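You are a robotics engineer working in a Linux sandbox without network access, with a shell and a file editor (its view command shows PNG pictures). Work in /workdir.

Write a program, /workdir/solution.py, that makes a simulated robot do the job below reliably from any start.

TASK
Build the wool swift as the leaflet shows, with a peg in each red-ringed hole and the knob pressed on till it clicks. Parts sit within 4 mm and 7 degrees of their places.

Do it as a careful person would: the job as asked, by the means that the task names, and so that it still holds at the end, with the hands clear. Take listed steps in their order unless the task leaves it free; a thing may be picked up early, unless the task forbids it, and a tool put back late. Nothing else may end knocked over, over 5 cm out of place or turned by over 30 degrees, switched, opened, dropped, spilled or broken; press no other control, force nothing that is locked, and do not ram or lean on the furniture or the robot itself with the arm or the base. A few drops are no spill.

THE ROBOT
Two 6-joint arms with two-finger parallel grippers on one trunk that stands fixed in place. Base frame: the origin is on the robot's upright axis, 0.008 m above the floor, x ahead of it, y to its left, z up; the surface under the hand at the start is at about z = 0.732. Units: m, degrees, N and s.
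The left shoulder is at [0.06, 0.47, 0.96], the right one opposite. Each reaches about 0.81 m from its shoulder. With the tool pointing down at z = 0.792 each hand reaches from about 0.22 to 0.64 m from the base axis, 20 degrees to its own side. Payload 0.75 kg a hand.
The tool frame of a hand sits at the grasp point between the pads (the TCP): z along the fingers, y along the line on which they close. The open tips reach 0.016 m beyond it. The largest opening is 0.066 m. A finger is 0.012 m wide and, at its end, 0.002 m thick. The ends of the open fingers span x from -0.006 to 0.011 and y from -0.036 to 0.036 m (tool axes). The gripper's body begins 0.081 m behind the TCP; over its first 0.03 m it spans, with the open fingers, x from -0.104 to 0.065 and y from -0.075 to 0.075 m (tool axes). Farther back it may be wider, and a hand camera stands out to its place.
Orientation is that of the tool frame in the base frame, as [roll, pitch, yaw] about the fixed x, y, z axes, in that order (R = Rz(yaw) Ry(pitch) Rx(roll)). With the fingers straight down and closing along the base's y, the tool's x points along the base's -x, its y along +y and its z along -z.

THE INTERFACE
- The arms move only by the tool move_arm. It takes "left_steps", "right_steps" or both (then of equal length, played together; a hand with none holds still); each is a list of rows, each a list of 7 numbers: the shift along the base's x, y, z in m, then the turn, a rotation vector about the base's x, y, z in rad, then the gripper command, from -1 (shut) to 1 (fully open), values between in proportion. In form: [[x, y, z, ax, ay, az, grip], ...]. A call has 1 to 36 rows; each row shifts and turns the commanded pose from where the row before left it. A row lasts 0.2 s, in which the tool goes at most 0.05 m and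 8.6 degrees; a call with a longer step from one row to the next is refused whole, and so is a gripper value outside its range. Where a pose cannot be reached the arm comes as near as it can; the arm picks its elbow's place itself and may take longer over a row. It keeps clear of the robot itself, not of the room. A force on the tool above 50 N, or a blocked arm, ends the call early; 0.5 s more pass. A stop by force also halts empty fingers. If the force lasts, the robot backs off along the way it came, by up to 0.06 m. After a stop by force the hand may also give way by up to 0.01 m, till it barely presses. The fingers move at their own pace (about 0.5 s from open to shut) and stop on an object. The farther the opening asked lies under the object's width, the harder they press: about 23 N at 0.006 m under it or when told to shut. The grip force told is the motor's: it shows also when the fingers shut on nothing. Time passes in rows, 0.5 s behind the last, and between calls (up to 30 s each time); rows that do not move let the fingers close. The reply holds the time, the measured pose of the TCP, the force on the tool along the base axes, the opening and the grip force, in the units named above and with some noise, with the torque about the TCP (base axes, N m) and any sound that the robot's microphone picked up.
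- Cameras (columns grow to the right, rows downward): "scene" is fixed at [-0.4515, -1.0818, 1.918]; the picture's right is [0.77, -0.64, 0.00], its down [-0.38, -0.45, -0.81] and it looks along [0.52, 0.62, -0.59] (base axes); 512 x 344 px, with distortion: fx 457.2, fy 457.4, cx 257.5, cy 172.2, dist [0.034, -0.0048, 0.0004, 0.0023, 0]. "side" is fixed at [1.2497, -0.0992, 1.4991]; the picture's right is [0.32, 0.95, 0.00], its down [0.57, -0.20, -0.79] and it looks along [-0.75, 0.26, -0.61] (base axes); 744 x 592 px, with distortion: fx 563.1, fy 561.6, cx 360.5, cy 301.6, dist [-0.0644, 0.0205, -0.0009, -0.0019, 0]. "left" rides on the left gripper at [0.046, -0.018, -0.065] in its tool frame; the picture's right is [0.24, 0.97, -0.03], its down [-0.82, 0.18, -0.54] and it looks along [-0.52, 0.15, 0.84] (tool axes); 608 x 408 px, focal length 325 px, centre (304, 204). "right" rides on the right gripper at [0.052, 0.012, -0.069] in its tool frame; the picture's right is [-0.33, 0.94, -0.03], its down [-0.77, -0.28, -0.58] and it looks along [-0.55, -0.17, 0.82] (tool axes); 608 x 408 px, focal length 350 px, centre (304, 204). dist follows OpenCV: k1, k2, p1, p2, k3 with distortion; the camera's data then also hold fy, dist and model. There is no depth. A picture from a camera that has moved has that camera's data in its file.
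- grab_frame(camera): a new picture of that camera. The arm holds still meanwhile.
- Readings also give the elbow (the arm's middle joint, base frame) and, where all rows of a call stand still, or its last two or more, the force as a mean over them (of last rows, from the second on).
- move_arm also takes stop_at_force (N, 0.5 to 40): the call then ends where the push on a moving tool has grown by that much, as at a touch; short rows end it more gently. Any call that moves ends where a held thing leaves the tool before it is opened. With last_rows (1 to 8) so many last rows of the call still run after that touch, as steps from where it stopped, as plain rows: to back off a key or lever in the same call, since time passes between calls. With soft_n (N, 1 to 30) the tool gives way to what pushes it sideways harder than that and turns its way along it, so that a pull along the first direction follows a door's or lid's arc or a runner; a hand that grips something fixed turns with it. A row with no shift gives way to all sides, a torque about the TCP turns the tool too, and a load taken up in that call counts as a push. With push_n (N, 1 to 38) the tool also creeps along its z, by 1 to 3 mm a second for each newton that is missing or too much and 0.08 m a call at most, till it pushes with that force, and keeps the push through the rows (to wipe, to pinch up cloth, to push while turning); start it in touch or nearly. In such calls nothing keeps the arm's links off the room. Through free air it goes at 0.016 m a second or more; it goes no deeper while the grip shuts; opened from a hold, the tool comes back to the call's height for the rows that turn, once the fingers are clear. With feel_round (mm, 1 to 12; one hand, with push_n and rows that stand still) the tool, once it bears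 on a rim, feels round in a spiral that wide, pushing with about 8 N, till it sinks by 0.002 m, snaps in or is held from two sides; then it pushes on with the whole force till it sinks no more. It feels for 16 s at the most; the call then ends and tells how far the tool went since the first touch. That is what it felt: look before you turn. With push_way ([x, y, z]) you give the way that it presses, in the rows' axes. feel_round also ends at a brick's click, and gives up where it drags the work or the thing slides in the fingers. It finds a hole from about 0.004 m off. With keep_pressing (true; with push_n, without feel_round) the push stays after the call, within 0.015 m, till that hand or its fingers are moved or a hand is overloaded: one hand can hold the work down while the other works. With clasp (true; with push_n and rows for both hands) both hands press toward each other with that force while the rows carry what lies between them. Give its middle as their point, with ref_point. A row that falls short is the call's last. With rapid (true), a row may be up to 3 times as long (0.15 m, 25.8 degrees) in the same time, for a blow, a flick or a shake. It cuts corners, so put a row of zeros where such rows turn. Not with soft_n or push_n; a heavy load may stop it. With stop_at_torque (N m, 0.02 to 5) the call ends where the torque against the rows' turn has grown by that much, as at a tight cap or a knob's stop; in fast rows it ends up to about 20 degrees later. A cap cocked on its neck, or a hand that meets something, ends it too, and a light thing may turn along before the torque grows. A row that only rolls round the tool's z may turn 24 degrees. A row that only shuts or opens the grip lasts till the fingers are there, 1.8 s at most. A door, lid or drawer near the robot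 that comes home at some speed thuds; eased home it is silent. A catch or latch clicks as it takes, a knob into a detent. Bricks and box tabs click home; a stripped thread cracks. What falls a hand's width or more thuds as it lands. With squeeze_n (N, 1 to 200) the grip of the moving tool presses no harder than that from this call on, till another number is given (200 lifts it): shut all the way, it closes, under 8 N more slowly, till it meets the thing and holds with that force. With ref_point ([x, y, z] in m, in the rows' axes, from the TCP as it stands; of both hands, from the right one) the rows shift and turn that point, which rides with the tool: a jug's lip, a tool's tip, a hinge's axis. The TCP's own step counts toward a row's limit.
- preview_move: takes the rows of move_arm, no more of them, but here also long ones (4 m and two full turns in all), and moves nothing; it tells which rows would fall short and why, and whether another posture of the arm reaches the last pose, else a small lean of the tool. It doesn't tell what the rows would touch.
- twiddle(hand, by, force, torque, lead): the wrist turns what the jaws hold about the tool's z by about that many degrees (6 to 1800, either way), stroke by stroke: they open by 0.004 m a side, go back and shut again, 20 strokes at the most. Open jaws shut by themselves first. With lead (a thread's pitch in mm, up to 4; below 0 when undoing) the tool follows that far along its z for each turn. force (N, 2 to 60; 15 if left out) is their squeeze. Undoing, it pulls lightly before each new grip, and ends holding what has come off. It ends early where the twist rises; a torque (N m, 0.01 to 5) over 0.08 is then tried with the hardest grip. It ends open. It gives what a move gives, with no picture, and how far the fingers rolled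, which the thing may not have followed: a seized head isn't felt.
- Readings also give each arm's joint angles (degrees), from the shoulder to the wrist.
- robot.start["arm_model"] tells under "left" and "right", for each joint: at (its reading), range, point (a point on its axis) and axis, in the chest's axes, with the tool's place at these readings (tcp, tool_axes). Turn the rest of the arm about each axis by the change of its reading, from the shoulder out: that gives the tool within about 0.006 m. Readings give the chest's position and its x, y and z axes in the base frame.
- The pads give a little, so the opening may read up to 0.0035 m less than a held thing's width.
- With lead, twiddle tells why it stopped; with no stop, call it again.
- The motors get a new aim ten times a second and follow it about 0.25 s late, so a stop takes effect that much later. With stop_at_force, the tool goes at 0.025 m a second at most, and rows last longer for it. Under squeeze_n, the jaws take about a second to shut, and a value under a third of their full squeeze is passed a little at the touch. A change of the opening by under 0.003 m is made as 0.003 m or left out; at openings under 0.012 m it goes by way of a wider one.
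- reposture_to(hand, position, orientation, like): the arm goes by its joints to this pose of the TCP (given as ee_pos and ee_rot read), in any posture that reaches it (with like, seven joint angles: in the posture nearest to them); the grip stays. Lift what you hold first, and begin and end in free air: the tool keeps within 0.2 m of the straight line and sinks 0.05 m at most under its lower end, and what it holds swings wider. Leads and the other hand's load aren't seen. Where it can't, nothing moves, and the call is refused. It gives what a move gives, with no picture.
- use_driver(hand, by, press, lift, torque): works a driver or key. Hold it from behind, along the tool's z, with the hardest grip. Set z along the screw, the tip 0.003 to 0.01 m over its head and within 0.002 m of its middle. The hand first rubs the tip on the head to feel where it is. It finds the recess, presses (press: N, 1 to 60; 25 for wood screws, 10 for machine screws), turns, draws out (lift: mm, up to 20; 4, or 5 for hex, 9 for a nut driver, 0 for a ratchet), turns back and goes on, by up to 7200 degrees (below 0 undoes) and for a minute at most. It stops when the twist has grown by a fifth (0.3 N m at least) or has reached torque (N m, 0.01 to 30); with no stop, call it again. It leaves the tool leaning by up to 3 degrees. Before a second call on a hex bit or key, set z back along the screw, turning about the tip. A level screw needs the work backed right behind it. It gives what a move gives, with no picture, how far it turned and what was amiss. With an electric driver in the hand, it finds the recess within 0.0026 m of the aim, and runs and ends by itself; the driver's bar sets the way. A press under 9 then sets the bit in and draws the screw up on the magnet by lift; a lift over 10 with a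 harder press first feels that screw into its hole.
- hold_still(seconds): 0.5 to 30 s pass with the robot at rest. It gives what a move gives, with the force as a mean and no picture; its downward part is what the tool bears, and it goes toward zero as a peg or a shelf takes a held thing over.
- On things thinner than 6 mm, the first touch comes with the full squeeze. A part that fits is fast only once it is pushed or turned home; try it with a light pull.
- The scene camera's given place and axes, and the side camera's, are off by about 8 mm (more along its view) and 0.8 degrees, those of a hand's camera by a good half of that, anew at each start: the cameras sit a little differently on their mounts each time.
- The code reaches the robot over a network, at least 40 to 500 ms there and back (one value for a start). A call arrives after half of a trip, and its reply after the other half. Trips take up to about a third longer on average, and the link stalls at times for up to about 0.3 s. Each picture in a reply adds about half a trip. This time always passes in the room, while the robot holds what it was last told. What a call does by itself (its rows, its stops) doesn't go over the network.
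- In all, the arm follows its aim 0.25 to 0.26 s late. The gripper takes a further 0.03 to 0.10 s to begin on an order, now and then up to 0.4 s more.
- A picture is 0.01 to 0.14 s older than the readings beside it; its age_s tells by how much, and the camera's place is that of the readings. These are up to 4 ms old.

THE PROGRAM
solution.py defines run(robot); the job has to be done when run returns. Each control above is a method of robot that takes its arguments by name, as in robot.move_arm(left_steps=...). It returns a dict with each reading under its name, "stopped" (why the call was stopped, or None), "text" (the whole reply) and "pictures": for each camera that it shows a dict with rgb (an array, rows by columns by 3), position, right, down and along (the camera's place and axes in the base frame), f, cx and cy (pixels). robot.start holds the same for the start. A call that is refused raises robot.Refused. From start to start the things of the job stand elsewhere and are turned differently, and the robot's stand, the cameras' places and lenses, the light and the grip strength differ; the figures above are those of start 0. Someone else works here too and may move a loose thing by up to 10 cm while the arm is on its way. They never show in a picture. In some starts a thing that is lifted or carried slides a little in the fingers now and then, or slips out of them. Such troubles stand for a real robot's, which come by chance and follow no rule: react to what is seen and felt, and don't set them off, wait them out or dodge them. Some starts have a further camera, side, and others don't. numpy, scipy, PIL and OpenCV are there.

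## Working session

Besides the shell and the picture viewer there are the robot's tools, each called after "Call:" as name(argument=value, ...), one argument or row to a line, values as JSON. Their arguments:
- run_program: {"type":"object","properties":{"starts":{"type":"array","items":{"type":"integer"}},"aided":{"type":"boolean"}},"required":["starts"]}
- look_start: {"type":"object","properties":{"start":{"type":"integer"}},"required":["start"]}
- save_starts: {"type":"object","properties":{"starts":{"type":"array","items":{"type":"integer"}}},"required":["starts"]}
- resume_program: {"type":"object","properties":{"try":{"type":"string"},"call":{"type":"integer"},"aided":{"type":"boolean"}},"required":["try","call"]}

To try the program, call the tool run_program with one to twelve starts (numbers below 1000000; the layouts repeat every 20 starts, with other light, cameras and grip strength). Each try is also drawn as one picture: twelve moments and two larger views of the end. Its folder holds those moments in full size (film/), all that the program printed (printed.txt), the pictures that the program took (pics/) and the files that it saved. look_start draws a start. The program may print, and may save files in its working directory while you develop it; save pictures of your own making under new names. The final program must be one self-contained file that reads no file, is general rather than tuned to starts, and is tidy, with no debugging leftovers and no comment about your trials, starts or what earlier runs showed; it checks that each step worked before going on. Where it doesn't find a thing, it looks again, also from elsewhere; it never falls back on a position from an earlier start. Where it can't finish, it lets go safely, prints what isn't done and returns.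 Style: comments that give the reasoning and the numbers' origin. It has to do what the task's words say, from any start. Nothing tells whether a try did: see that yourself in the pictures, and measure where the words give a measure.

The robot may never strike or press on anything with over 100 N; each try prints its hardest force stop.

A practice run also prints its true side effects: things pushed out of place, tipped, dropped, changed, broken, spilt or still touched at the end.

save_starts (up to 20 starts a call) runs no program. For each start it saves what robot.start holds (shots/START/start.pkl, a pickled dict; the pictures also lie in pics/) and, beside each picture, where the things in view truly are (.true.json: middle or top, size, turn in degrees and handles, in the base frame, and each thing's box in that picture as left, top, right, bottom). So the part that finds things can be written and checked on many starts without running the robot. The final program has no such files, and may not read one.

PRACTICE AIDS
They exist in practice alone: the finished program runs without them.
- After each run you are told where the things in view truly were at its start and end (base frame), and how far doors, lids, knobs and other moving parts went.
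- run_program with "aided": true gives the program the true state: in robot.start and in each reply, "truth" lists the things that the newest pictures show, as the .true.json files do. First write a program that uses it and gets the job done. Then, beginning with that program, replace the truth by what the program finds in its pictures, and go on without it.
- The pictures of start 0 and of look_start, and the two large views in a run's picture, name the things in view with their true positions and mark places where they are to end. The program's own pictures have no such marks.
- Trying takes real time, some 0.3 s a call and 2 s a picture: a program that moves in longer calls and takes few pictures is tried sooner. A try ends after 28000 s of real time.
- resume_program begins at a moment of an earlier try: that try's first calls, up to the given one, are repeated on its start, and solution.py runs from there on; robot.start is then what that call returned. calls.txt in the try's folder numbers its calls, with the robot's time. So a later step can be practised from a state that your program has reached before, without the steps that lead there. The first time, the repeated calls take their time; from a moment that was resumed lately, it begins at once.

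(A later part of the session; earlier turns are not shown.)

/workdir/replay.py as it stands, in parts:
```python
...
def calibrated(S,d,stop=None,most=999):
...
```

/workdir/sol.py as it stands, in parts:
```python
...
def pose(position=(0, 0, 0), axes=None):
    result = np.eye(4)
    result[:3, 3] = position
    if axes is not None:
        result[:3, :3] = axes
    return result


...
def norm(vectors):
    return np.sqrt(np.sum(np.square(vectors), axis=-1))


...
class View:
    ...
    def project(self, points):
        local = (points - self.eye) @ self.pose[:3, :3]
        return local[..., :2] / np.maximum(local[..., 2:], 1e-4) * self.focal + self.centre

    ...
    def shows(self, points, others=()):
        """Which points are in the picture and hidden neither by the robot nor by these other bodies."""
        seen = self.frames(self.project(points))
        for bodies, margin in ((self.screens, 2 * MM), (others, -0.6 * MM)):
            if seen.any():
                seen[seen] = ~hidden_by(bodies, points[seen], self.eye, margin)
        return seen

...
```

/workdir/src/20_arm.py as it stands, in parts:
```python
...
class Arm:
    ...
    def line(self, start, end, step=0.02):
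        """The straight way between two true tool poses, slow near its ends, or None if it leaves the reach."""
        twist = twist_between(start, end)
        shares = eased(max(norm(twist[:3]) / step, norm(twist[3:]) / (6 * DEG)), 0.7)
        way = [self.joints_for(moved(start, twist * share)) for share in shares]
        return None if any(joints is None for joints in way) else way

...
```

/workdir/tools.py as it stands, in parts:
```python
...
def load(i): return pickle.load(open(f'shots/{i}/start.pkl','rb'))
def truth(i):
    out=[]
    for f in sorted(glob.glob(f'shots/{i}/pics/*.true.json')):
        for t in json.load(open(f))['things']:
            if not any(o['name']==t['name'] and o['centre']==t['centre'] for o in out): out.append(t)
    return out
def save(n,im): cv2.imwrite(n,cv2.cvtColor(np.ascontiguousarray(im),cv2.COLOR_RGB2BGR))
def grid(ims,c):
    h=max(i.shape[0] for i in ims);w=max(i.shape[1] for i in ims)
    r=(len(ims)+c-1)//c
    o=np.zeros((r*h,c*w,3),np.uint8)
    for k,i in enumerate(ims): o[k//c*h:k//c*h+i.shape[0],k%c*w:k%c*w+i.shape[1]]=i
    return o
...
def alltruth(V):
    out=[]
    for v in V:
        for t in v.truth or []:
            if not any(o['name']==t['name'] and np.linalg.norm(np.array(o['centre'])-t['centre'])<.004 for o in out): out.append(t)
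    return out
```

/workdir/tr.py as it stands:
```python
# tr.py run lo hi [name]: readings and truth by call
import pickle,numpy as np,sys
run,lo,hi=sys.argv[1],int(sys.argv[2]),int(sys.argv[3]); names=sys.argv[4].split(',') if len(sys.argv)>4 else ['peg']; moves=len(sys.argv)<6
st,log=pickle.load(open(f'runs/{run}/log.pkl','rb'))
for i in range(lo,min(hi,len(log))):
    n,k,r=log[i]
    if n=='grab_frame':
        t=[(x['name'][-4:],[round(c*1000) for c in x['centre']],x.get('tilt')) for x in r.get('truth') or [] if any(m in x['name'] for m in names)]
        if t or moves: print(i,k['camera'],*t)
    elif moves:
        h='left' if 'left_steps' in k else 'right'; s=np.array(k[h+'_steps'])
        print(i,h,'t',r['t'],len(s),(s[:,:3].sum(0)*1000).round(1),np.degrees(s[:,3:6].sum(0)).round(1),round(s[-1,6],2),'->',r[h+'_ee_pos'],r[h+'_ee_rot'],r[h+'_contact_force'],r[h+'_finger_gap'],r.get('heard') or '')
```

```bash
cd /workdir; export OMP_NUM_THREADS=1; for s in 41 43 46 47 48 49; do grep -e "peg offset" -e thud -e "peg . is not seen" runs/013_start$s/trace.txt | cut -c1-100 | sed "s/^/$s /"; done; grep -v -e candidate -e calibration runs/013_start48/trace.txt | awk -F'[][]' '($2>=600 && $2<=616)||($2>=680 && $2<=694)' | cut -c1-130; python tr.py 013_start48 609 616 peg,arm | cut -c1-230; python tr.py 013_start48 686 694 peg,arm | cut -c1-230
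```

```text
41 [543] peg offset [-0.5 -0.5  3.7]
43 [396] peg offset [-0.8  1.5 15.3]
43 [419] peg offset [-0.7 -0.1  3.8]
43 [456] peg offset [-0.3 -0.8  3.3]
43 [493] peg offset [ 0.3 -0.9  2.2]
43 [534] REPLY move_arm None ['heard: thud']
43 [538] peg offset [ 9.7 -5.4 10.5]
43 [555] peg offset [-0.4 -0.   2.6]
43 [608] peg offset [-0.4 -0.5 10.8]
43 [625] peg offset [0.4 0.5 3.3]
43 [701] REPLY move_arm None ['heard: thud']
46 [501] peg offset [-0.5 -0.3  4.5]
47 [382] peg offset [0.1 0.8 4.9]
47 [417] peg offset [-0.5 -1.4 -0.7]
47 [419] REPLY move_arm None ['heard: thud']
47 [420] REPLY move_arm None ['heard: thud, thud']
47 [422] SETBACK the peg 3 is not seen in its seat
48 [500] peg offset [ 0.1 -1.4 12. ]
48 [515] peg offset [-0.4 -0.7  3.7]
48 [592] peg offset [-0.5  0.3 11.5]
48 [611] peg offset [-0.1 -0.3  5.1]
48 [616] SETBACK the peg 4 is not seen in its seat
48 [658] peg offset [0.7 0.1 2.6]
48 [689] peg offset [0.  0.3 2.7]
48 [690] REPLY move_arm None ['heard: thud, thud']
48 [694] SETBACK the peg 3 is not seen in its seat
49 [466] peg offset [-2.5 -1.6  1.7]
49 [469] REPLY move_arm None ['heard: thud']
49 [471] SETBACK the peg 4 is not seen in its seat
[601]    sink 0 16.108 [-1.6 -0.3] [-5.5, -5.7, 0.8]
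[602]    sink 0 15.817 [-1.5 -0.4] [3.7, 3.5, 4.3]
[603]    sink 0 15.107 [-0.827 -0.138] [1.4, 0.0, 1.5]
[604]    sink 0 11.625 [0.8 1.4] [3.3, 3.2, 2.6]
[606]    sink 0 12.493 [-0.1 -1.3] [-6.2, -4.8, 2.4]
[607]    sink 0 9.915 [-0.415  0.187] [-8.3, -7.9, 1.1]
[608]    sink 0 8.62 [-0.235 -0.361] [3.5, 2.7, 3.7]
[609]    sink 0 4.921 [ 0.14  -0.042] [-6.2, -5.6, 2.0]
[611] hold peg 4 (0, 0, 0) support 0.48 state [ 0.013 -0.08  -0.322  0.016  0.187 -0.007  0.   ] doubt 0.389 #164
[611] refit dark arm support 0.433 moved [-0.228  0.616  0.026] tilt 0.237 doubt 0.818 #165
[611] peg offset [-0.1 -0.3  5.1]
[616] refit dark arm support 0.414 moved [ 0.666 -0.067 -0.463] tilt 1.466 doubt 2.267 #166
[616] refit peg 4 support 0.183 moved [-0.5  1.8 -2.4] tilt 0.671 doubt 0.498 #167
[616] SETBACK the peg 4 is not seen in its seat
[681] hold peg 3 (0, 0, 0) support 0.471 state [ 0.5  0.4  0.  -0.  -3.3  0.   0. ] doubt 0.478 #191
[681] refit light arm support 0.392 moved [-0.28  -0.026 -0.139] tilt 0.178 doubt 0.698 #192
[684]    sink 0 13.617 [ 0.107 -0.967] [1.3, 1.9, 4.0]
[685]    sink 0 9.958 [1.12  0.407] [-5.3, -4.0, 1.3]
[686]    sink 0 6.885 [1.6 1.1] [-5.5, -3.3, 2.6]
[687]    sink 0 3.98 [-0.285  0.345] [-1.8, -3.0, 1.9]
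[689] hold peg 3 (0, 0, 0) support 0.457 state [-0.373 -0.197  0.359 -0.473  0.71   0.093  0.   ] doubt 0.606 #193
[689] refit light arm support 0.439 moved [ 0.687 -0.439  0.383] tilt 0.636 doubt 0.613 #194
[689] peg offset [0.  0.3 2.7]
[690] REPLY move_arm None ['heard: thud, thud']
[694] refit light arm support 0.538 moved [-0.762  0.925 -0.228] tilt 0.247 doubt 1.207 #195
[694] refit peg 3 support 0.175 moved [ 0.5  0.4 -3.2] tilt 0.343 doubt 0.484 #196
[694] SETBACK the peg 3 is not seen in its seat
609 right (' arm', [453, -19, 804], 0) (' arm', [453, -19, 804], 0) (' peg', [565, -19, 861], 0) (' peg', [632, -358, 810], 0) (' peg', [454, 93, 855], 0) (' peg', [628, -428, 810], 0)
610 left (' arm', [453, -19, 804], 0) (' arm', [453, -19, 804], 0) (' peg', [565, -19, 861], 0) (' peg', [632, -358, 810], 0) (' peg', [454, 93, 855], 0) (' peg', [628, -428, 810], 0)
611 right t 1209.5 2 [1.  0.2 6. ] [ 0.5 -0.5 -0.2] -1.0 -> [0.5629, -0.0219, 0.8679] [176.3, 36.1, -140.9] [-5.1, -3.5, 1.1] 0.0117 
612 right t 1211.3 4 [0. 0. 0.] [0. 0. 0.] -0.19 -> [0.5632, -0.0222, 0.8678] [176.5, 36.1, -140.7] [-2.5, -2.1, 1.8] 0.0266 
613 right t 1213.9 9 [ -1.4   0.5 122.6] [ 1.7 -1.9  0.5] -0.19 -> [0.5632, -0.0205, 0.9641] [176.4, 36.3, -140.3] [-1.0, -0.9, -5.9] 0.0266 
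614 right (' arm', [453, -19, 804], 0) (' arm', [453, -19, 804], 0) (' peg', [565, -19, 856], 0) (' peg', [632, -358, 810], 0) (' peg', [454, 93, 855], 0) (' peg', [628, -428, 810], 0)
615 left (' arm', [453, -19, 804], 0) (' arm', [453, -19, 804], 0) (' peg', [565, -19, 856], 0) (' peg', [632, -358, 810], 0) (' peg', [454, 93, 855], 0) (' peg', [628, -428, 810], 0)
686 right t 1357.2 1 [ 0.7  0.4 -2.6] [ 0.1 -0.1 -0. ] -1.0 -> [0.452, -0.1307, 0.8631] [177.7, 10.9, 175.6] [-1.8, -3.0, 1.9] 0.0114 
687 right (' arm', [457, -20, 805], 3) (' arm', [457, -21, 805], 3) (' peg', [569, -25, 856], 2) (' peg', [454, -132, 859], 2) (' peg', [462, 94, 862], 3) (' peg', [347, -14, 861], 4)
688 left (' arm', [454, -20, 804], 0) (' arm', [455, -20, 805], 4) (' peg', [576, -22, 849], 10) (' peg', [454, -132, 859], 1) (' peg', [515, 41, 798], 99) (' peg', [182, -182, 219], 109)
689 right t 1359.5 2 [-0.4  0.9  1.4] [-0.3  0.2 -0.3] -1.0 -> [0.4524, -0.1304, 0.8628] [177.7, 11.0, 175.6] [-2.1, -2.7, 1.8] 0.0114 thud, thud
690 right t 1361.3 4 [0. 0. 0.] [0. 0. 0.] -0.19 -> [0.4523, -0.1303, 0.8628] [177.7, 11.0, 175.6] [-4.9, -4.6, 0.5] 0.0264 
691 right t 1364.0 9 [  0.3   1.9 109.2] [ 1.5 -1.3  0.6] -0.19 -> [0.4517, -0.1291, 0.9487] [178.0, 10.2, 175.9] [0.2, 1.1, -5.3] 0.0264 
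692 right (' arm', [453, -19, 804], 0) (' arm', [453, -20, 804], 0) (' peg', [602, 26, 763], 89) (' peg', [454, -132, 855], 0) (' peg', [651, 251, 763], 89) (' peg', [283, -166, 13], 89)
693 left (' arm', [453, -19, 804], 0) (' arm', [453, -20, 804], 0) (' peg', [602, 26, 763], 89) (' peg', [454, -132, 855], 0) (' peg', [651, 251, 763], 89) (' peg', [283, -166, 13], 89)
```

```bash
cd /workdir; cat exp5.py; cat build.py ed.py
```

```text
def run(robot):
    a=arm_of(robot,'right'); a.opening=0; a.heading[1]=1; a.command=a.forward(a.joints+a.lead(a.joints)); T=a.tool
    for dz in (2,4,6):
        a.settle(shifted(T,dz*MM*UP),np.array([0,0,.05]),.8*MM,1*MM,4); trace((a.tool[:3,3]-T[:3,3])/MM); tell(robot)
    a.set_opening(.026); tell(robot)
import glob,sys,re
src=''.join(open(f).read() for f in sorted(glob.glob('src/*.py')))
if sys.argv[1:]==['final']:
    src=''.join(l for l in src.splitlines(True) if not l.lstrip().startswith('trace('))
    open('solution.py','w').write(src.rstrip()+'\n')
else:
    dev=src+''.join(open(f).read() for f in sys.argv[1:])+open('dev_rec.py').read()
    open('solution.py','w').write(dev); open('sol.py','w').write(dev)
import glob
def sub(old,new,count=1):
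    hits=[f for f in glob.glob('src/*.py') if old in open(f).read()]
    assert len(hits)==1,(hits,old)
    s=open(hits[0]).read(); assert count==0 or s.count(old)==count,(s.count(old),old)
    open(hits[0],'w').write(s.replace(old,new))
def between(a,b,new):
    hits=[f for f in glob.glob('src/*.py') if a in open(f).read()]
    assert len(hits)==1,(hits,a)
    s=open(hits[0]).read(); assert s.count(a)==1,a; i=s.index(a); j=s.index(b,i+1) if b else len(s)
    open(hits[0],'w').write(s[:i]+new+s[j:])
```

```bash
cd /workdir; export OMP_NUM_THREADS=1; cp sol.py sol013.py
for s in 42 51 56; do grep -v -e candidate -e calibration -e sink runs/013_start$s/trace.txt | grep -m1 -B4 "SETBACK" | cut -c1-170; grep -e "\] board" -e "found .* arm" -e "\] site" runs/013_start$s/trace.txt | tail -4| cut -c1-120; done; cat runs/013_start44/trace.txt | cut -c1-170 | head -12; grep -v -e candidate -e calibration -e sink runs/013_start50/trace.txt | grep spindle | head -12 | cut -c1-170
```

```text
[281] seated? light arm [-0.441  0.293  0.968] tilt 0.816 turn 0.207
[286] refit dark arm support 0.513 moved [ 0.554 -0.364  0.222] tilt 1.827 doubt 0.126 #52
[286] seated? dark arm [-54.7 484.5 -47.3] tilt 1.827 turn 17.154
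[286] grip dark arm left at [-40.4   0.   13.6] lean 0.0 play 7.0 take [-16.9  31.1 105.9   4.6  44.3 -19.6]
[286] SETBACK the left arm has no free way
[58] board [0.41  0.134 0.757] 0.453 0.959 support 0.556 [ 0.    -0.     0.     0.     0.     0.001  0.   ]
[58] found dark arm [0.45  0.455 0.767] support 0.434 tilt 1.265
[58] found light arm [0.489 0.577 0.757] support 0.367 tilt 0.758
[58] site [0.375 0.1   0.757] 30.0 3.921
[299] refit cross foot support 0.477 moved [ 0.292 -0.134 -0.084] tilt 0.646 doubt 0.53 #49
[299] refit spindle support 0.373 moved [-1.4  1.2  0.7] tilt 4.215 doubt 0.688 #50
[299] refit light arm support 0.403 moved [-0.207  0.945 -0.256] tilt 0.24 doubt 0.187 #51
[299] seated? light arm [-1.  -2.2  0.9] tilt 0.24 turn 0.313
[299] SETBACK the right arm has no free way
[58] board [0.383 0.124 0.752] 3.337 0.923 support 0.498 [0. 0. 0. 0. 0. 0. 0.]
[58] found dark arm [0.384 0.41  0.762] support 0.484 tilt 1.015
[58] found light arm [0.352 0.577 0.759] support 0.405 tilt 2.259
[58] site [0.39  0.12  0.752] 50.0 4.432
[292] seated? light arm [ 0.389 -0.482  0.853] tilt 0.147 turn 0.438
[297] refit dark arm support 0.585 moved [-0.279 -0.21   0.402] tilt 29.612 doubt 0.145 #52
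[297] seated? dark arm [136.2 338.7 -39.7] tilt 29.612 turn 1.066
[297] grip dark arm left at [40.3  0.  13.5] lean -20.0 play 7.0 take [  5.1  42.6  92.1  51.1  40.  141.1]
[297] SETBACK the left arm has no free way
[58] found dark arm [0.51  0.213 0.76 ] support 0.52 tilt 0.575
[58] found dark arm [0.617 0.319 0.757] support 0.539 tilt 31.285
[58] found light arm [0.51  0.213 0.76 ] support 0.522 tilt 0.601
[58] site [0.42  0.    0.751] 40.0 0.768
[58] calibration 45 107 35 1895 [0.207 0.436]
[58] calibration 45 110 36 1875 [0.182 0.422]
[58] calibration 25 110 36 1874 [0.181 0.421]
[58] calibration 5 110 36 1873 [0.179 0.42 ]
[58] level 0.757 doubt 0.291
[58] board [ 0.491 -0.086  0.757] -3.35 0.898 support 0.047 [-0.186 -0.167  0.     0.     0.     0.65  -0.152]
[58] board [ 0.49  -0.09   0.757] -3.348 0.891 support 0.05 [-0.211 -0.392  0.     0.     0.     0.002 -0.528]
[58] Traceback (most recent call last):
  File "solution.py", line 1839, in run
    try: _run(_Rec(robot))
         ~~~~^^^^^^^^^^^^^
  File "solution.py", line 1808, in run
[58] found spindle [0.265 0.503 0.742] support 0.257 tilt 97.307
[142] refit spindle support 0.088 moved [ 1.4 -0.6 -0.8] tilt 97.33 doubt 0.914 #17
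[150] found spindle [0.289 0.463 0.743] support 0.274 tilt 91.001
[154] refit spindle support 0.165 moved [ 2.8 -0.7 -1.7] tilt 89.398 doubt 0.298 #18
[154] SETBACK the spindle cannot be made out
[166] refit spindle support 0.166 moved [ 2.7 -0.4 -1.8] tilt 90.565 doubt 0.303 #21
[166] seated? spindle [-52.1 360.9  -9.7] tilt 90.565 turn 5.547
[166] SETBACK no grip takes the spindle to its seat
[180] refit spindle support 0.154 moved [-0.401  0.204  0.386] tilt 90.03 doubt 0.294 #24
[190] found spindle [0.206 0.591 0.804] support 0.187 tilt 0.498
[194] refit spindle support 0.084 moved [-3.1 -2.9 -0.7] tilt 4.973 doubt 0.428 #25
[194] SETBACK the spindle cannot be made out
```

```bash
cd /workdir; export OMP_NUM_THREADS=1; cat f5.py replay.py; cat tools.py; python tr.py 013_start50 0 58 spind,axle,shaft,pin x | head -5; python - <<E
import pickle
st,log=pickle.load(open('runs/013_start50/log.pkl','rb'))
for t in st['truth']: print(t['name'],t['centre'],t.get('tilt'))
E
ls runs/013_start50 runs/013_start50/film | head -30
```

```text
# offline take_stock vs truth (+ plans with -p); prints only what is notable
import sol as S, numpy as np, sys, time, io
from replay import *
from tools import *
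plans='-p' in sys.argv
for run in [a for a in sys.argv[1:] if a[0]!='-']:
    t0=time.time(); S._OUT=open(f'v/f5_{run}.txt','w')
    arms,V,z=calibrated(S,run,most=28); V=V[:28]; T=alltruth(V)
    B=S.Builder(Replay(run)); B.arms=arms; B.level=z
    def sv(): B.find_board(V); return V
    B.survey=sv; B.seek=lambda p,*a:None; out=[]
    try: B.take_stock()
    except Exception as e: out.append(repr(e))
    sup={l.split('found ')[1].split(' [')[0]:l.split('support ')[1].split()[:1] for l in open(f'v/f5_{run}.txt') if 'found' in l}
    for p in B.parts:
        key={'foot':'swift foot','light arm':'arm','dark arm':'arm'}.get(p.name,p.name.split()[0] if 'peg' in p.name else p.name)
        C=[t for t in T if key in t['name']]
        if p.pose is None: out.append(f'MISSING {p.name} {[(t["centre"],t["tilt"]) for t in C]}'); continue
        t=min(C,key=lambda t:np.linalg.norm(p.middle-t['centre'])); d=(p.middle-t['centre'])*1e3; tl=S.tilt_of(p.pose)/S.DEG
        if np.linalg.norm(d)>13 or min(abs(tl-t['tilt']),abs(180-tl-t['tilt']) if p.name=='bush' else 99)>5: out.append(f'WRONG {p.name} {p.middle.round(3)} {tl:.0f} {sup[p.name]} true {t["centre"]} {t["tilt"]}')
        elif sum(map(float,sup[p.name]))<.36: out.append(f'weak {p.name} {sup[p.name]}')
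    out.append('scale %+.1f%%'%(100*B.scale/(max(t['size'][0] for t in T if 'board' in t['name'])/.88)-100)); out.append('t %.0f'%(time.time()-t0))
    if plans and all(p.pose is not None for p in B.parts):
        t0=time.time(); B.site=B.choose_site(); pl_=[]
        for p in B.parts:
            seat=B.seat_of(p); c,pl=B.plan_grip(p,p.pose,seat.pose)
            if not pl:
                try: pl_.append(f'{p.name} via {B.stopover(p,seat.pose)[:2,3].round(2)}')
                except S.Setback as e: pl_.append(str(e))
            else: pl_.append(f'{pl[0].name[0]}{c:.1f}')
            p.pose=seat.pose; p.mounted=True
        out.append(f'site {B.site[:2,3].round(3)} {S.bearing(B.site[:3,0])/S.DEG:.0f} {" ".join(pl_)} t {time.time()-t0:.0f}')
    print(run,'|',' | '.join(out),flush=True)
import pickle,glob,cv2,numpy as np
class End(BaseException): pass
class Replay:
    class Refused(Exception): pass
    def __init__(s,d,stop=None):
        s.start,s.log=pickle.load(open(glob.glob(f'runs/{d}/log.pkl')[0],'rb')); s.i=0; s.stop=stop or len(s.log)
    def __getattr__(s,n):
        if n.startswith('__'): raise AttributeError(n)
        def g(**k):
            if s.i>=s.stop: raise End()
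            m,_,r=s.log[s.i]
            if m!=n: print('replay diverged at',s.i,m,n); raise End()
            s.i+=1; r=dict(r); r['pictures']={a:{**p,'rgb':cv2.imdecode(p['rgb'],1)} for a,p in r['pictures'].items()}
            return r
        return g
def views_of(S,d,stop=None,most=999):
    """all views of a run, without running its logic"""
    R=Replay(d,stop); arms={h:S.Arm(R,h) for h in('left','right')}; V=[]; arms['left'].other=arms['right']; arms['right'].other=arms['left']
    while R.i<R.stop and len(V)<most:
        n,k,r=R.log[R.i]
        if n=='grab_frame' and k['camera'] in arms:
            v=S.View(arms[k['camera']]); v.call=R.i; v.state={h:(a.joints.copy(),a.gap) for h,a in arms.items()}; v.truth=r.get('truth'); V.append(v)
        else:
            R.i+=1
            if 'left_ee_pos' in r:
                for a in arms.values(): a.read(r)
    return list(arms.values()),V
def calibrated(S,d,stop=None,most=999):
    import os
    arms,V=views_of(S,d,stop,most); f=glob.glob(f'runs/{d}')[0]+'/cal.pkl'
    if not os.path.exists(f):
        z,_=S.calibrate(arms,V[:28],0.75); pickle.dump((z,[a.errors for a in arms]),open(f,'wb'))
    z,c=pickle.load(open(f,'rb'))
    for a,x in zip(arms,c): a.set_errors(x)
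    for v in V: v.place()
    return arms,V,z
import pickle,json,glob,cv2,numpy as np
def load(i): return pickle.load(open(f'shots/{i}/start.pkl','rb'))
def truth(i):
    out=[]
    for f in sorted(glob.glob(f'shots/{i}/pics/*.true.json')):
        for t in json.load(open(f))['things']:
            if not any(o['name']==t['name'] and o['centre']==t['centre'] for o in out): out.append(t)
    return out
def save(n,im): cv2.imwrite(n,cv2.cvtColor(np.ascontiguousarray(im),cv2.COLOR_RGB2BGR))
def grid(ims,c):
    h=max(i.shape[0] for i in ims);w=max(i.shape[1] for i in ims)
    r=(len(ims)+c-1)//c
    o=np.zeros((r*h,c*w,3),np.uint8)
    for k,i in enumerate(ims): o[k//c*h:k//c*h+i.shape[0],k%c*w:k%c*w+i.shape[1]]=i
    return o
def draw(S,v,bodies,k=2,im=None,col=(0,0,255)):
    if im is None: im=cv2.resize(v.rgb,None,fx=k,fy=k,interpolation=cv2.INTER_CUBIC)
    for sh,T in bodies:
        e=S.apply(S.inverse(T),v.eye); m,s=sh.outline(e); ok=v.shows(S.apply(T,m),[b for b in bodies if b[1] is not T])
        ok&=~sh.hides(m+S.unit(e-m)*.0015,e,-.0003)
        a=(v.project(S.apply(T,m[ok]-s[ok]*.2))+.5)*k-.5; b=(v.project(S.apply(T,m[ok]+s[ok]*.2))+.5)*k-.5
        for p,q in zip(a,b): cv2.line(im,tuple((p*16).astype(int)),tuple((q*16).astype(int)),col,1,cv2.LINE_AA,4)
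    return im
def alltruth(V):
    out=[]
    for v in V:
        for t in v.truth or []:
            if not any(o['name']==t['name'] and np.linalg.norm(np.array(o['centre'])-t['centre'])<.004 for o in out): out.append(t)
    return out
2 left ('ndle', [390, -109, 780], 0)
4 left ('ndle', [390, -109, 780], 0)
6 left ('ndle', [390, -109, 780], 0)
8 left ('ndle', [390, -109, 780], 0)
10 left ('ndle', [390, -109, 780], 0)
swift foot [0.501, 0.102, 0.759] 0
cross foot [0.414, 0.36, 0.759] 0
steel spindle [0.39, -0.109, 0.78] 0
nylon bush [0.529, -0.063, 0.755] 0
swift arm [0.412, 0.428, 0.757] 0
swift arm [0.391, 0.515, 0.757] 0
skein peg [0.504, -0.121, 0.799] 0
skein peg [0.577, -0.114, 0.799] 0
skein peg [0.51, -0.186, 0.799] 0
skein peg [0.573, -0.206, 0.798] 0
red knob [0.578, -0.311, 0.75] 0
green work board [0.436, 0.133, 0.753] 0
runs/013_start50:
calls.txt
film
film.png
log.pkl
pics
printed.txt
show.pkl
solution.py
trace.txt

runs/013_start50/film:
00_0s.png
01_39s.png
02_79s.png
03_158s.png
04_233s.png
05_328s.png
06_412s.png
07_588s.png
08_814s.png
09_1004s.png
10_1178s.png
11_1321s.png
```

```bash
cd /workdir; export OMP_NUM_THREADS=1; grep "candidate spindle" runs/013_start50/trace.txt | head -8 | cut -c1-150; cat f6.py; cat > crops.py <<E
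# crops.py RUN name [size_mm]: crops round a true thing in the survey views
import sol as S, numpy as np, sys
from replay import *
from tools import *
ims=[]
for run in sys.argv[1].split(','):
    arms,V,z=calibrated(S,run,most=28); T=alltruth(V); t=[t for t in T if sys.argv[2] in t['name']][0]; c=np.array(t['centre']); n=0
    for v in sorted(V,key=lambda v:S.norm(v.eye-c)):
        if v.shows(c[None])[0] and n<int(sys.argv[3]):
            n+=1; r=int(.12*v.focal/((c-v.eye)@v.pose[:3,2])); u=v.project(c)
            ims.append(cv2.resize(cv2.getRectSubPix(v.rgb,(r,r),tuple(u))[::-1,::-1],(200,200),interpolation=cv2.INTER_CUBIC))
save('v/a.png',grid(ims,6))
E
python crops.py 013_start50 spindle 12
```

```text
[58]    candidate spindle [0.386 0.501 0.743] support 0.246 tilt 92.849 [0. 0. 0.]
[58]    candidate spindle [0.293 0.514 0.743] support 0.257 tilt 97.307 [217.5 213.  184.5]
[150]    candidate spindle [0.569 0.521 0.743] support 0.186 tilt 94.716 [200.  196.5 196.5]
[150]    candidate spindle [0.32  0.465 0.743] support 0.274 tilt 91.001 [104.  127.5 104. ]
[190]    candidate spindle [0.465 0.542 0.747] support 0.168 tilt 16.467 [63.  48.  38.5]
[190]    candidate spindle [0.49  0.531 0.738] support 0.151 tilt 4.149 [93.5 60.  49. ]
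[190]    candidate spindle [0.207 0.59  0.768] support 0.187 tilt 0.498 [182.5 178.5 184. ]
[190]    candidate spindle [0.458 0.521 0.773] support 0.179 tilt 88.011 [181.5 169.  160.5]
# f6.py run:name ... fit from truth on survey views, show best 6 views
import sol as S, numpy as np, sys
from replay import *
from tools import *
ims=[]
for a in sys.argv[1:]:
    run,name=a.split(':'); S._OUT=open('/dev/null','w')
    arms,V,z=calibrated(S,run,most=28); T=alltruth(V); B=S.Builder(Replay(run)); B.arms=arms; B.level=z; B.find_board(V); s=B.scale
    b=[t for t in T if 'board' in t['name']][0]; G=B.board@S.inverse(S.pose([*b['centre'][:2],b['foot_top_z'][0]+.01*s],S.rot_z((b['yaw']+90)*S.DEG)))
    t=max([t for t in T if name in t['name']],key=lambda t:t['tilt'])
    sh={'swift foot':lambda:S.bar_shape(S.FOOT,True,s),'arm':lambda:S.bar_shape(S.ARM,False,s,S.PEG_HOLES),'spindle':lambda:S.turned_shape(S.SPINDLE,s)}[name]()
    best=None
    for sg in (1,-1):
        P=G@S.pose(t['centre'],S.rot_z(t['yaw']*S.DEG)@S.rot_x(sg*t['tilt']*S.DEG)); f=S.Fit(sh,P@S.pose(-sh.middle),P,S.spreads(3,3,6,2),V,B.fixtures)
        if best is None or f.support>best.support: best=f
    f=best; print(a,'scale',s,b['size'][0]/.88,f.support,f.all_round,f.state,S.apply(S.inverse(B.board),f.pose[:3,3])/s,B.colour_of(sh,f.pose,V,B.fixtures))
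    c=S.apply(f.pose,sh.middle); W=sorted([v for v in V if v.shows(c[None])[0]],key=lambda v:np.linalg.norm(v.eye-c)); print(len(W),[round(np.linalg.norm(v.eye-c),2) for v in W])
    for v in (W+W)[:5]:
        k=3 if name=='spindle' else 1; im=draw(S,v,[(sh,f.pose)],k); ims.append(cv2.getRectSubPix(im,(300,280),tuple(v.project(c)*k))[::-1,::-1])
save('v/a.png',grid(ims,5))
[0] calibration 45 127 45 2053 [0.263 0.5  ]
[0] calibration 45 129 47 2272 [0.227 0.465]
[0] calibration 25 128 46 2263 [0.226 0.465]
[0] calibration 5 128 46 2260 [0.226 0.466]
```

View /workdir/v/a.png

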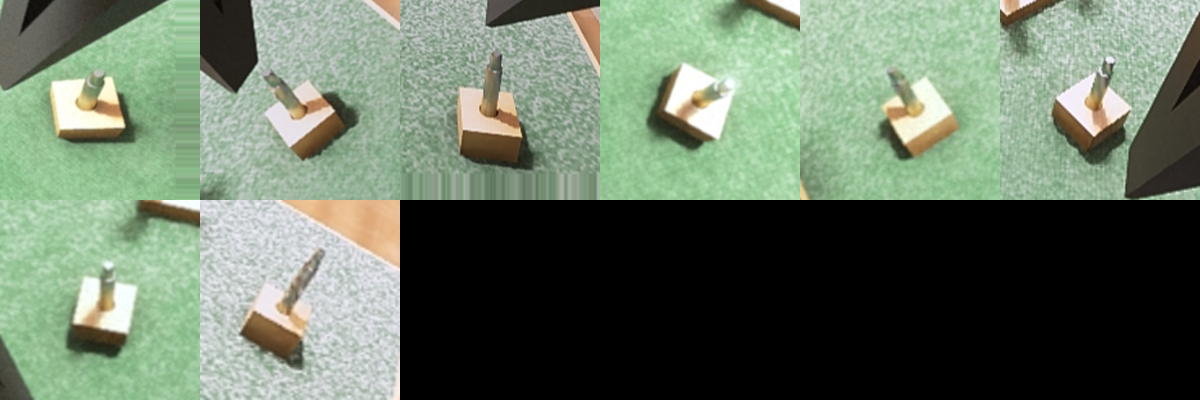

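```bash
cd /workdir; ls shots | tr '\n' ' '; python - <<E
from tools import *
for t in truth(10): print(t['name'],t['centre'],t.get('tilt'),t.get('yaw'),t['size'])
E
```

```text
0 1 10 11 12 13 14 15 16 17 18 19 2 3 4 5 6 7 8 9 swift foot [0.501, 0.102, 0.759] 0 -136.0 [0.204, 0.033, 0.022]
cross foot [0.414, 0.36, 0.759] 0 -13.0 [0.204, 0.033, 0.022]
steel spindle [0.39, -0.109, 0.78] 0 86.0 [0.009, 0.009, 0.064]
nylon bush [0.529, -0.063, 0.755] 0 -177.0 [0.035, 0.035, 0.015]
swift arm [0.412, 0.428, 0.757] 0 175.0 [0.311, 0.028, 0.019]
swift arm [0.391, 0.515, 0.757] 0 -175.0 [0.311, 0.028, 0.019]
skein peg [0.504, -0.121, 0.799] 0 -60.0 [0.018, 0.018, 0.101]
skein peg [0.577, -0.114, 0.799] 0 106.0 [0.018, 0.018, 0.101]
skein peg [0.51, -0.186, 0.799] 0 -134.0 [0.018, 0.018, 0.101]
skein peg [0.573, -0.206, 0.798] 0 35.0 [0.018, 0.018, 0.101]
red knob [0.578, -0.311, 0.75] 0 177.0 [0.028, 0.028, 0.023]
green work board [0.436, 0.133, 0.753] 0 -84.0 [0.816, 0.334, 0.03]
```

```bash
cd /workdir; cat > lay.py <<E
from tools import *
ims=[]
for i in range(20):
    im=np.full((230,380,3),255,np.uint8); k=270
    P=lambda p:(int(190-(p[1]-.03)*k),int(235-p[0]*k))
    T=sorted(truth(i),key=lambda t:'board' not in t['name'])
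    for t in T:
        c=t['centre']; a=np.radians(t.get('yaw',0)); s=t['size']; n=t['name']
        R=np.array([[np.cos(a),-np.sin(a)],[np.sin(a),np.cos(a)]]); q=np.array([P(c[:2]+R@(np.array(d)*s[:2]/2)) for d in((1,1),(1,-1),(-1,-1),(-1,1))])
        col=(190,230,190) if 'board' in n else (200,0,0) if 'knob' in n else (0,0,0) if 'spin' in n else (0,0,255) if 'bush' in n else (230,160,0) if 'peg' in n else (120,70,30) if 'arm' in n else (200,150,100)
        if t['tilt']>8: col=(255,0,255)
        cv2.fillPoly(im,[q],col)
    for y in(.47,-.47): cv2.circle(im,P((.06,y)),4,(0,0,0),1); cv2.circle(im,P((.06,y)),int(.6*k),(180,180,180),1)
    cv2.line(im,P((.18,.6)),P((.18,-.6)),(0,0,0)); cv2.putText(im,str(i),(3,15),0,.5,(0,0,0)); cv2.rectangle(im,(0,0),(379,229),(0,0,0)); ims.append(im)
save('v/a.png',grid(ims,4))
E
python lay.py
```

```text
Traceback (most recent call last):
  File "/workdir/lay.py", line 8, in <module>
    c=t['centre']; a=np.radians(t.get('yaw',0)); s=t['size']; n=t['name']
                                                   ~^^^^^^^^
KeyError: 'size'
```

View /workdir/v/a.png

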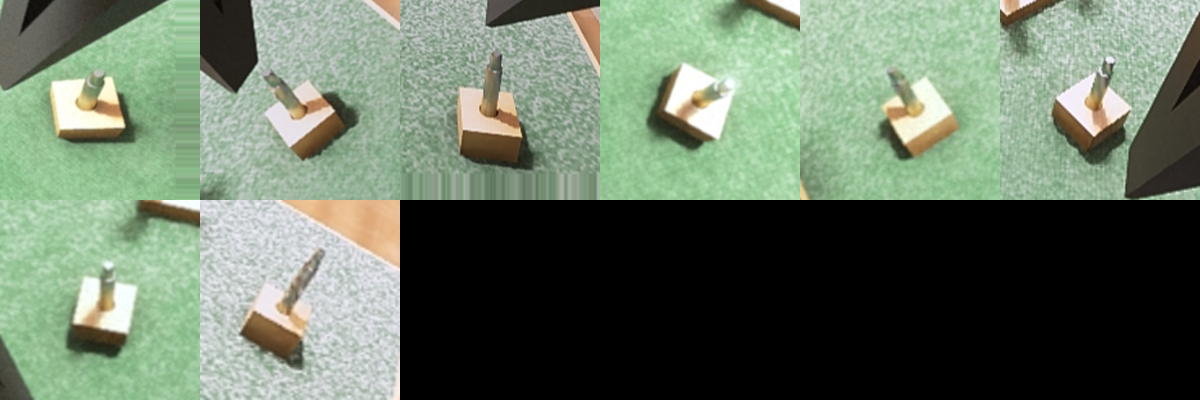

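```bash
cd /workdir; sed -i "s/    for t in T:/    for t in [t for t in T if 'size' in t]:/" lay.py; python lay.py
```

```text
(no output)
```

View /workdir/v/a.png

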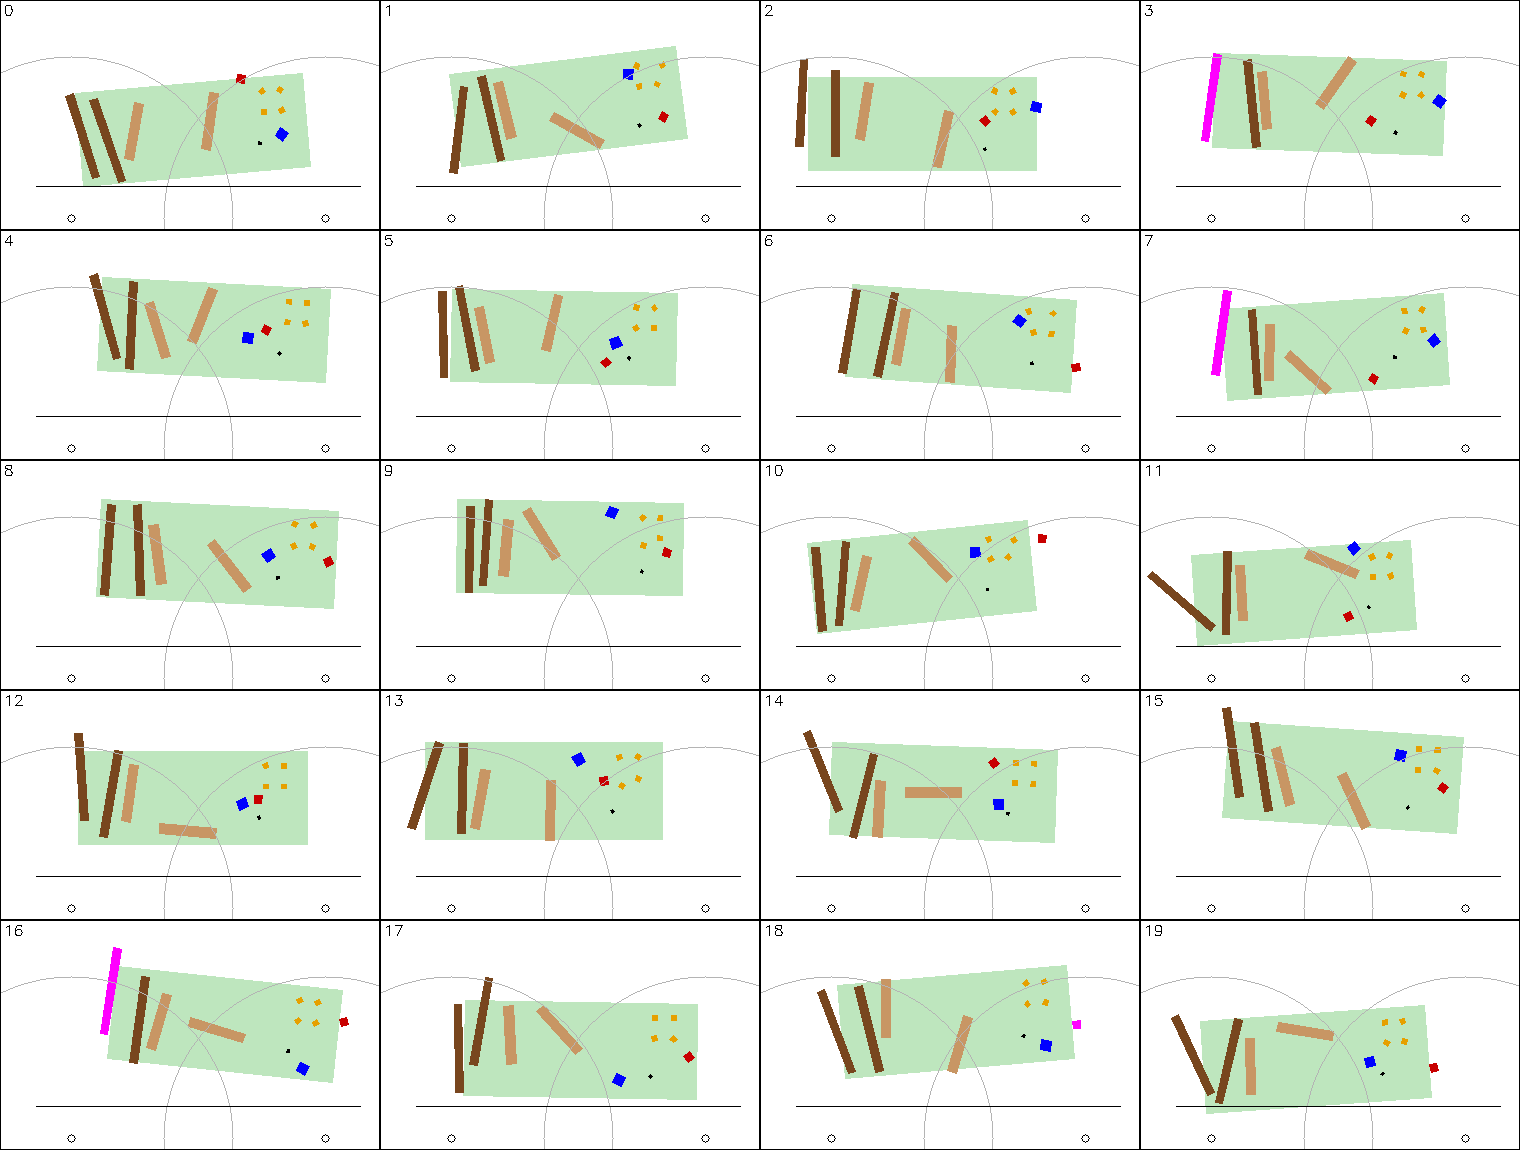

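```bash
cd /workdir; export OMP_NUM_THREADS=1; cat > mv.py <<E
# mv.py RUN: when truth things jump while not in a hand
import pickle,numpy as np,sys
for run in sys.argv[1:]:
    st,log=pickle.load(open(f'runs/{run}/log.pkl','rb')); known=[(t['name'],np.array(t['centre']),t.get('tilt')) for t in st['truth'] if 'centre' in t]
    last=0
    for i,(n,k,r) in enumerate(log):
        if 'left_ee_pos' in r: tcp=[np.array(r[h+'_ee_pos']) for h in('left','right') if r[h+'_finger_force']>1]; last=i
        for t in r.get('truth') or []:
            if 'centre' not in t: continue
            c=np.array(t['centre']); same=[k for k in known if k[0]==t['name']]
            if not same or min(np.linalg.norm(c-k[1]) for k in same)>.008:
                if same and not any(np.linalg.norm(c-p)<.08 for p in tcp): print(run,i,t['name'],(c*1e3).round(),t.get('tilt'),'nearest earlier',(min(same,key=lambda k:np.linalg.norm(c-k[1]))[1]*1e3).round())
                known.append((t['name'],c,t.get('tilt')))
E
python mv.py 013_start46 013_start58 013_start41 | cut -c10-120 | grep -v -e "board" | head -40; grep -v -e candidate -e calibration -e sink runs/013_start46/trace.txt | grep "peg 4" | head -24 | cut -c1-150
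```

```text
46 35 folded blue top [ 780. -503.  743.] None nearest earlier [ 774. -497.  768.]
46 502 skein peg [504.  11. 836.] 0 nearest earlier [501.   9. 848.]
58 35 folded blue top [ 848. -386.  751.] None nearest earlier [ 843. -378.  776.]
58 190 nylon bush [ 487. -371.  756.] 0 nearest earlier [ 405. -327.  756.]
41 35 folded blue top [ 837. -349.  759.] None nearest earlier [ 832. -342.  784.]
41 98 cross foot [460. 181. 767.] 0 nearest earlier [462. 272. 767.]
41 157 cross foot [404.  -3. 767.] 0 nearest earlier [403.  -1. 775.]
[58] found peg 4 [ 0.494 -0.344  0.794] support 0.39 tilt 0.191
[449] refit peg 4 support 0.529 moved [-0.71   0.102  0.297] tilt 0.166 doubt 0.173 #76
[449] seated? peg 4 [ -16.5 -355.8  -44.6] tilt 0.166 turn 46.459
[449] grip peg 4 right at [ 0.  0. 50.] lean 30.0 play 20.0 take [  7.   27.3 112.3  45.7  34.3 -95.4]
[451] refit peg 4 support 0.201 moved [0.41  0.309 0.13 ] tilt 0.087 doubt 0.659 #77
[451] SETBACK the peg 4 has moved
[464] refit peg 4 support 0.444 moved [-0.146 -0.344  0.44 ] tilt 0.427 doubt 0.211 #83
[464] seated? peg 4 [ -17.1 -355.7  -43.9] tilt 0.427 turn 86.002
[464] grip peg 4 right at [ 0.  0. 50.] lean 30.0 play 20.0 take [   5.6   29.1  108.7   42.7   41.2 -101.5]
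[467] refit peg 4 support 0.272 moved [0.249 0.34  0.201] tilt 0.387 doubt 0.656 #84
[467] refit peg 4 support 0.394 moved [-0.238 -0.337 -0.02 ] tilt 0.266 doubt 0.202 #85
[474] refit peg 4 support 0.543 moved [-0.006  0.054 -0.616] tilt 0.377 doubt 0.559 #86
[474] refit peg 4 support 0.415 moved [ 0.011 -0.036  0.485] tilt 0.324 doubt 0.155 #87
[480] hold peg 4 (0, 0, 0) support 0.575 state [ 0.327  0.178  0.717  0.427 -0.042 -0.243  0.   ] doubt 0.324 #88
[501] hold peg 4 (0, 0, 0) support 0.528 state [-0.318 -0.026 -0.323 -0.332  0.191  0.2    0.   ] doubt 0.392 #90
[506] refit peg 4 support 0.472 moved [ 0.5  1.5 -4.4] tilt 0.373 doubt 0.441 #93
[506] seated? peg 4 [-0.102  0.317  0.652] tilt 0.373 turn 59.595
[520] refit peg 4 support 0.532 moved [-0.238  0.702 -0.121] tilt 0.476 doubt 0.199 #101
[520] seated? peg 4 [ 0.684  0.065 -0.913] tilt 0.476 turn 20.395
[534] refit peg 4 support 0.496 moved [-0.2    0.728  0.136] tilt 0.498 doubt 0.2 #109
[534] seated? peg 4 [ 0.812 -0.027 -0.826] tilt 0.498 turn 26.446
[548] refit peg 4 support 0.515 moved [-0.134  0.744 -0.081] tilt 0.536 doubt 0.2 #117
[548] seated? peg 4 [ 0.78   0.012 -0.885] tilt 0.536 turn 20.302
[566] refit peg 4 support 0.028 moved [ 0.7 -3.5  0.4] tilt 2.611 doubt 0.334 #126
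```

```bash
cd /workdir; export OMP_NUM_THREADS=1; grep -v -e candidate -e calibration runs/013_start58/trace.txt | awk -F'[][]' '($2>=444 && $2<=485)' | grep -e knob -e sink -e gap -e put | cut -c1-150 | head -30;  grep -v -e candidate -e calibration runs/013_start41/trace.txt | awk -F'[][]' '($2>=240 && $2<=254)' | cut -c1-150 | head -12; python show.py 013_start46 126; cp v/a.png v/b.png
```

```text
[446] refit knob support 0.484 moved [-0.302 -0.214 -0.435] tilt 6.673 doubt 0.257 #93
[446] seated? knob [  60.5 -467.2  -66.6] tilt 6.673 turn 73.041
[446] grip knob right at [ 0.  0. 15.] lean 15.0 play 20.0 take [  2.7  30.5 108.4  -8.9  36.1  94.4]
[449] refit knob support 0.487 moved [ 0.3 -1.4  0.1] tilt 6.596 doubt 0.481 #94
[449] refit knob support 0.373 moved [-0.037  0.816  0.014] tilt 5.276 doubt 0.243 #95
[455] refit knob support 0.352 moved [ 0.027 -0.247 -0.404] tilt 5.316 doubt 0.481 #96
[455] refit knob support 0.398 moved [ 0.036 -0.07   0.462] tilt 1.748 doubt 0.251 #97
[456] gap 28.1 28.958
[457] put [52.3 45.5 64.1  2.6 54.4 11.7]
[461] hold knob (0, 0, 0) support 0.267 state [-1.  -0.1  0.2 -0.1  1.7  0.   0. ] doubt 0.726 #98
[463] hold knob (0, 0, 0) support 0.257 state [-1.  -0.3  0.2 -0.2  1.9  0.   0. ] doubt 0.679 #99
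[468]    sink 0 13.018 [ 0.176 -0.37 ] [-8.1, -10.6, 3.9]
[469]    sink 0 12.919 [-0.133 -0.616] [-8.1, -9.6, 5.2]
[470]    sink 2 12.833 [-0.242 -0.045] [-5.6, -6.1, 7.5]
[471]    sink 4 12.548 [-0.118  1.085] [-5.3, -6.5, 6.8]
[472]    sink 6 12.345 [-0.206  1.133] [-6.4, -8.7, 9.9]
[476] hold knob (0, 0, 0) support 0.323 state [-0.4 -0.4  0.5 -0.2 -4.   0.1  0. ] doubt 0.641 #101
[480]    sink 0 12.098 [-1.5 -1.7] [1.7, 2.6, 8.6]
[482]    sink 0 12.128 [-0.176  0.2  ] [-8.4, -8.8, 6.1]
[483]    sink 0 12.13 [-0.186  0.155] [-4.0, -6.2, 8.0]
[484]    sink 2 12.129 [-0.799 -0.085] [-0.1, -2.5, 8.3]
[485]    sink 4 12.062 [-0.169  0.132] [2.8, 3.9, 8.5]
[240]    sink 0 47.969 [-0.331  0.378] [-2.3, 0.0, 4.0]
[241]    sink 0 47.89 [-0.554  0.091] [-1.0, -0.6, 5.2]
[242]    sink 0 47.812 [-0.671 -0.276] [-1.9, -1.9, 5.9]
[243]    sink 2 47.559 [-0.287 -0.247] [7.6, 5.4, 4.6]
[244]    sink 4 47.534 [-0.581 -0.127] [9.8, 7.1, 1.9]
[245]    sink 6 47.512 [0.433 0.74 ] [8.1, 6.8, 3.2]
[249] hold bush (0, 0, 0) support 0.393 state [ 0.273  0.151 -0.412 -0.026  0.2   -0.024  0.   ] doubt 0.294 #42
[249] refit cross foot support 0.543 moved [ 6.5 10.  -0.3] tilt 0.257 doubt 0.606 #43
[249] refit spindle support 0.096 moved [ 6.6  2.4 -0.2] tilt 0.878 doubt 0.61 #44
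[251] hold bush (0, 0, 0) support 0.415 state [-0.3 -0.2 -0.  -0.4  1.3  0.4  0. ] doubt 0.246 #45
[251] refit cross foot support 0.466 moved [-0.198  1.128  0.553] tilt 0.401 doubt 0.406 #46
[251] refit spindle support -0.024 moved [7.  0.9 0.4] tilt 1.148 doubt 0.426 #47
```

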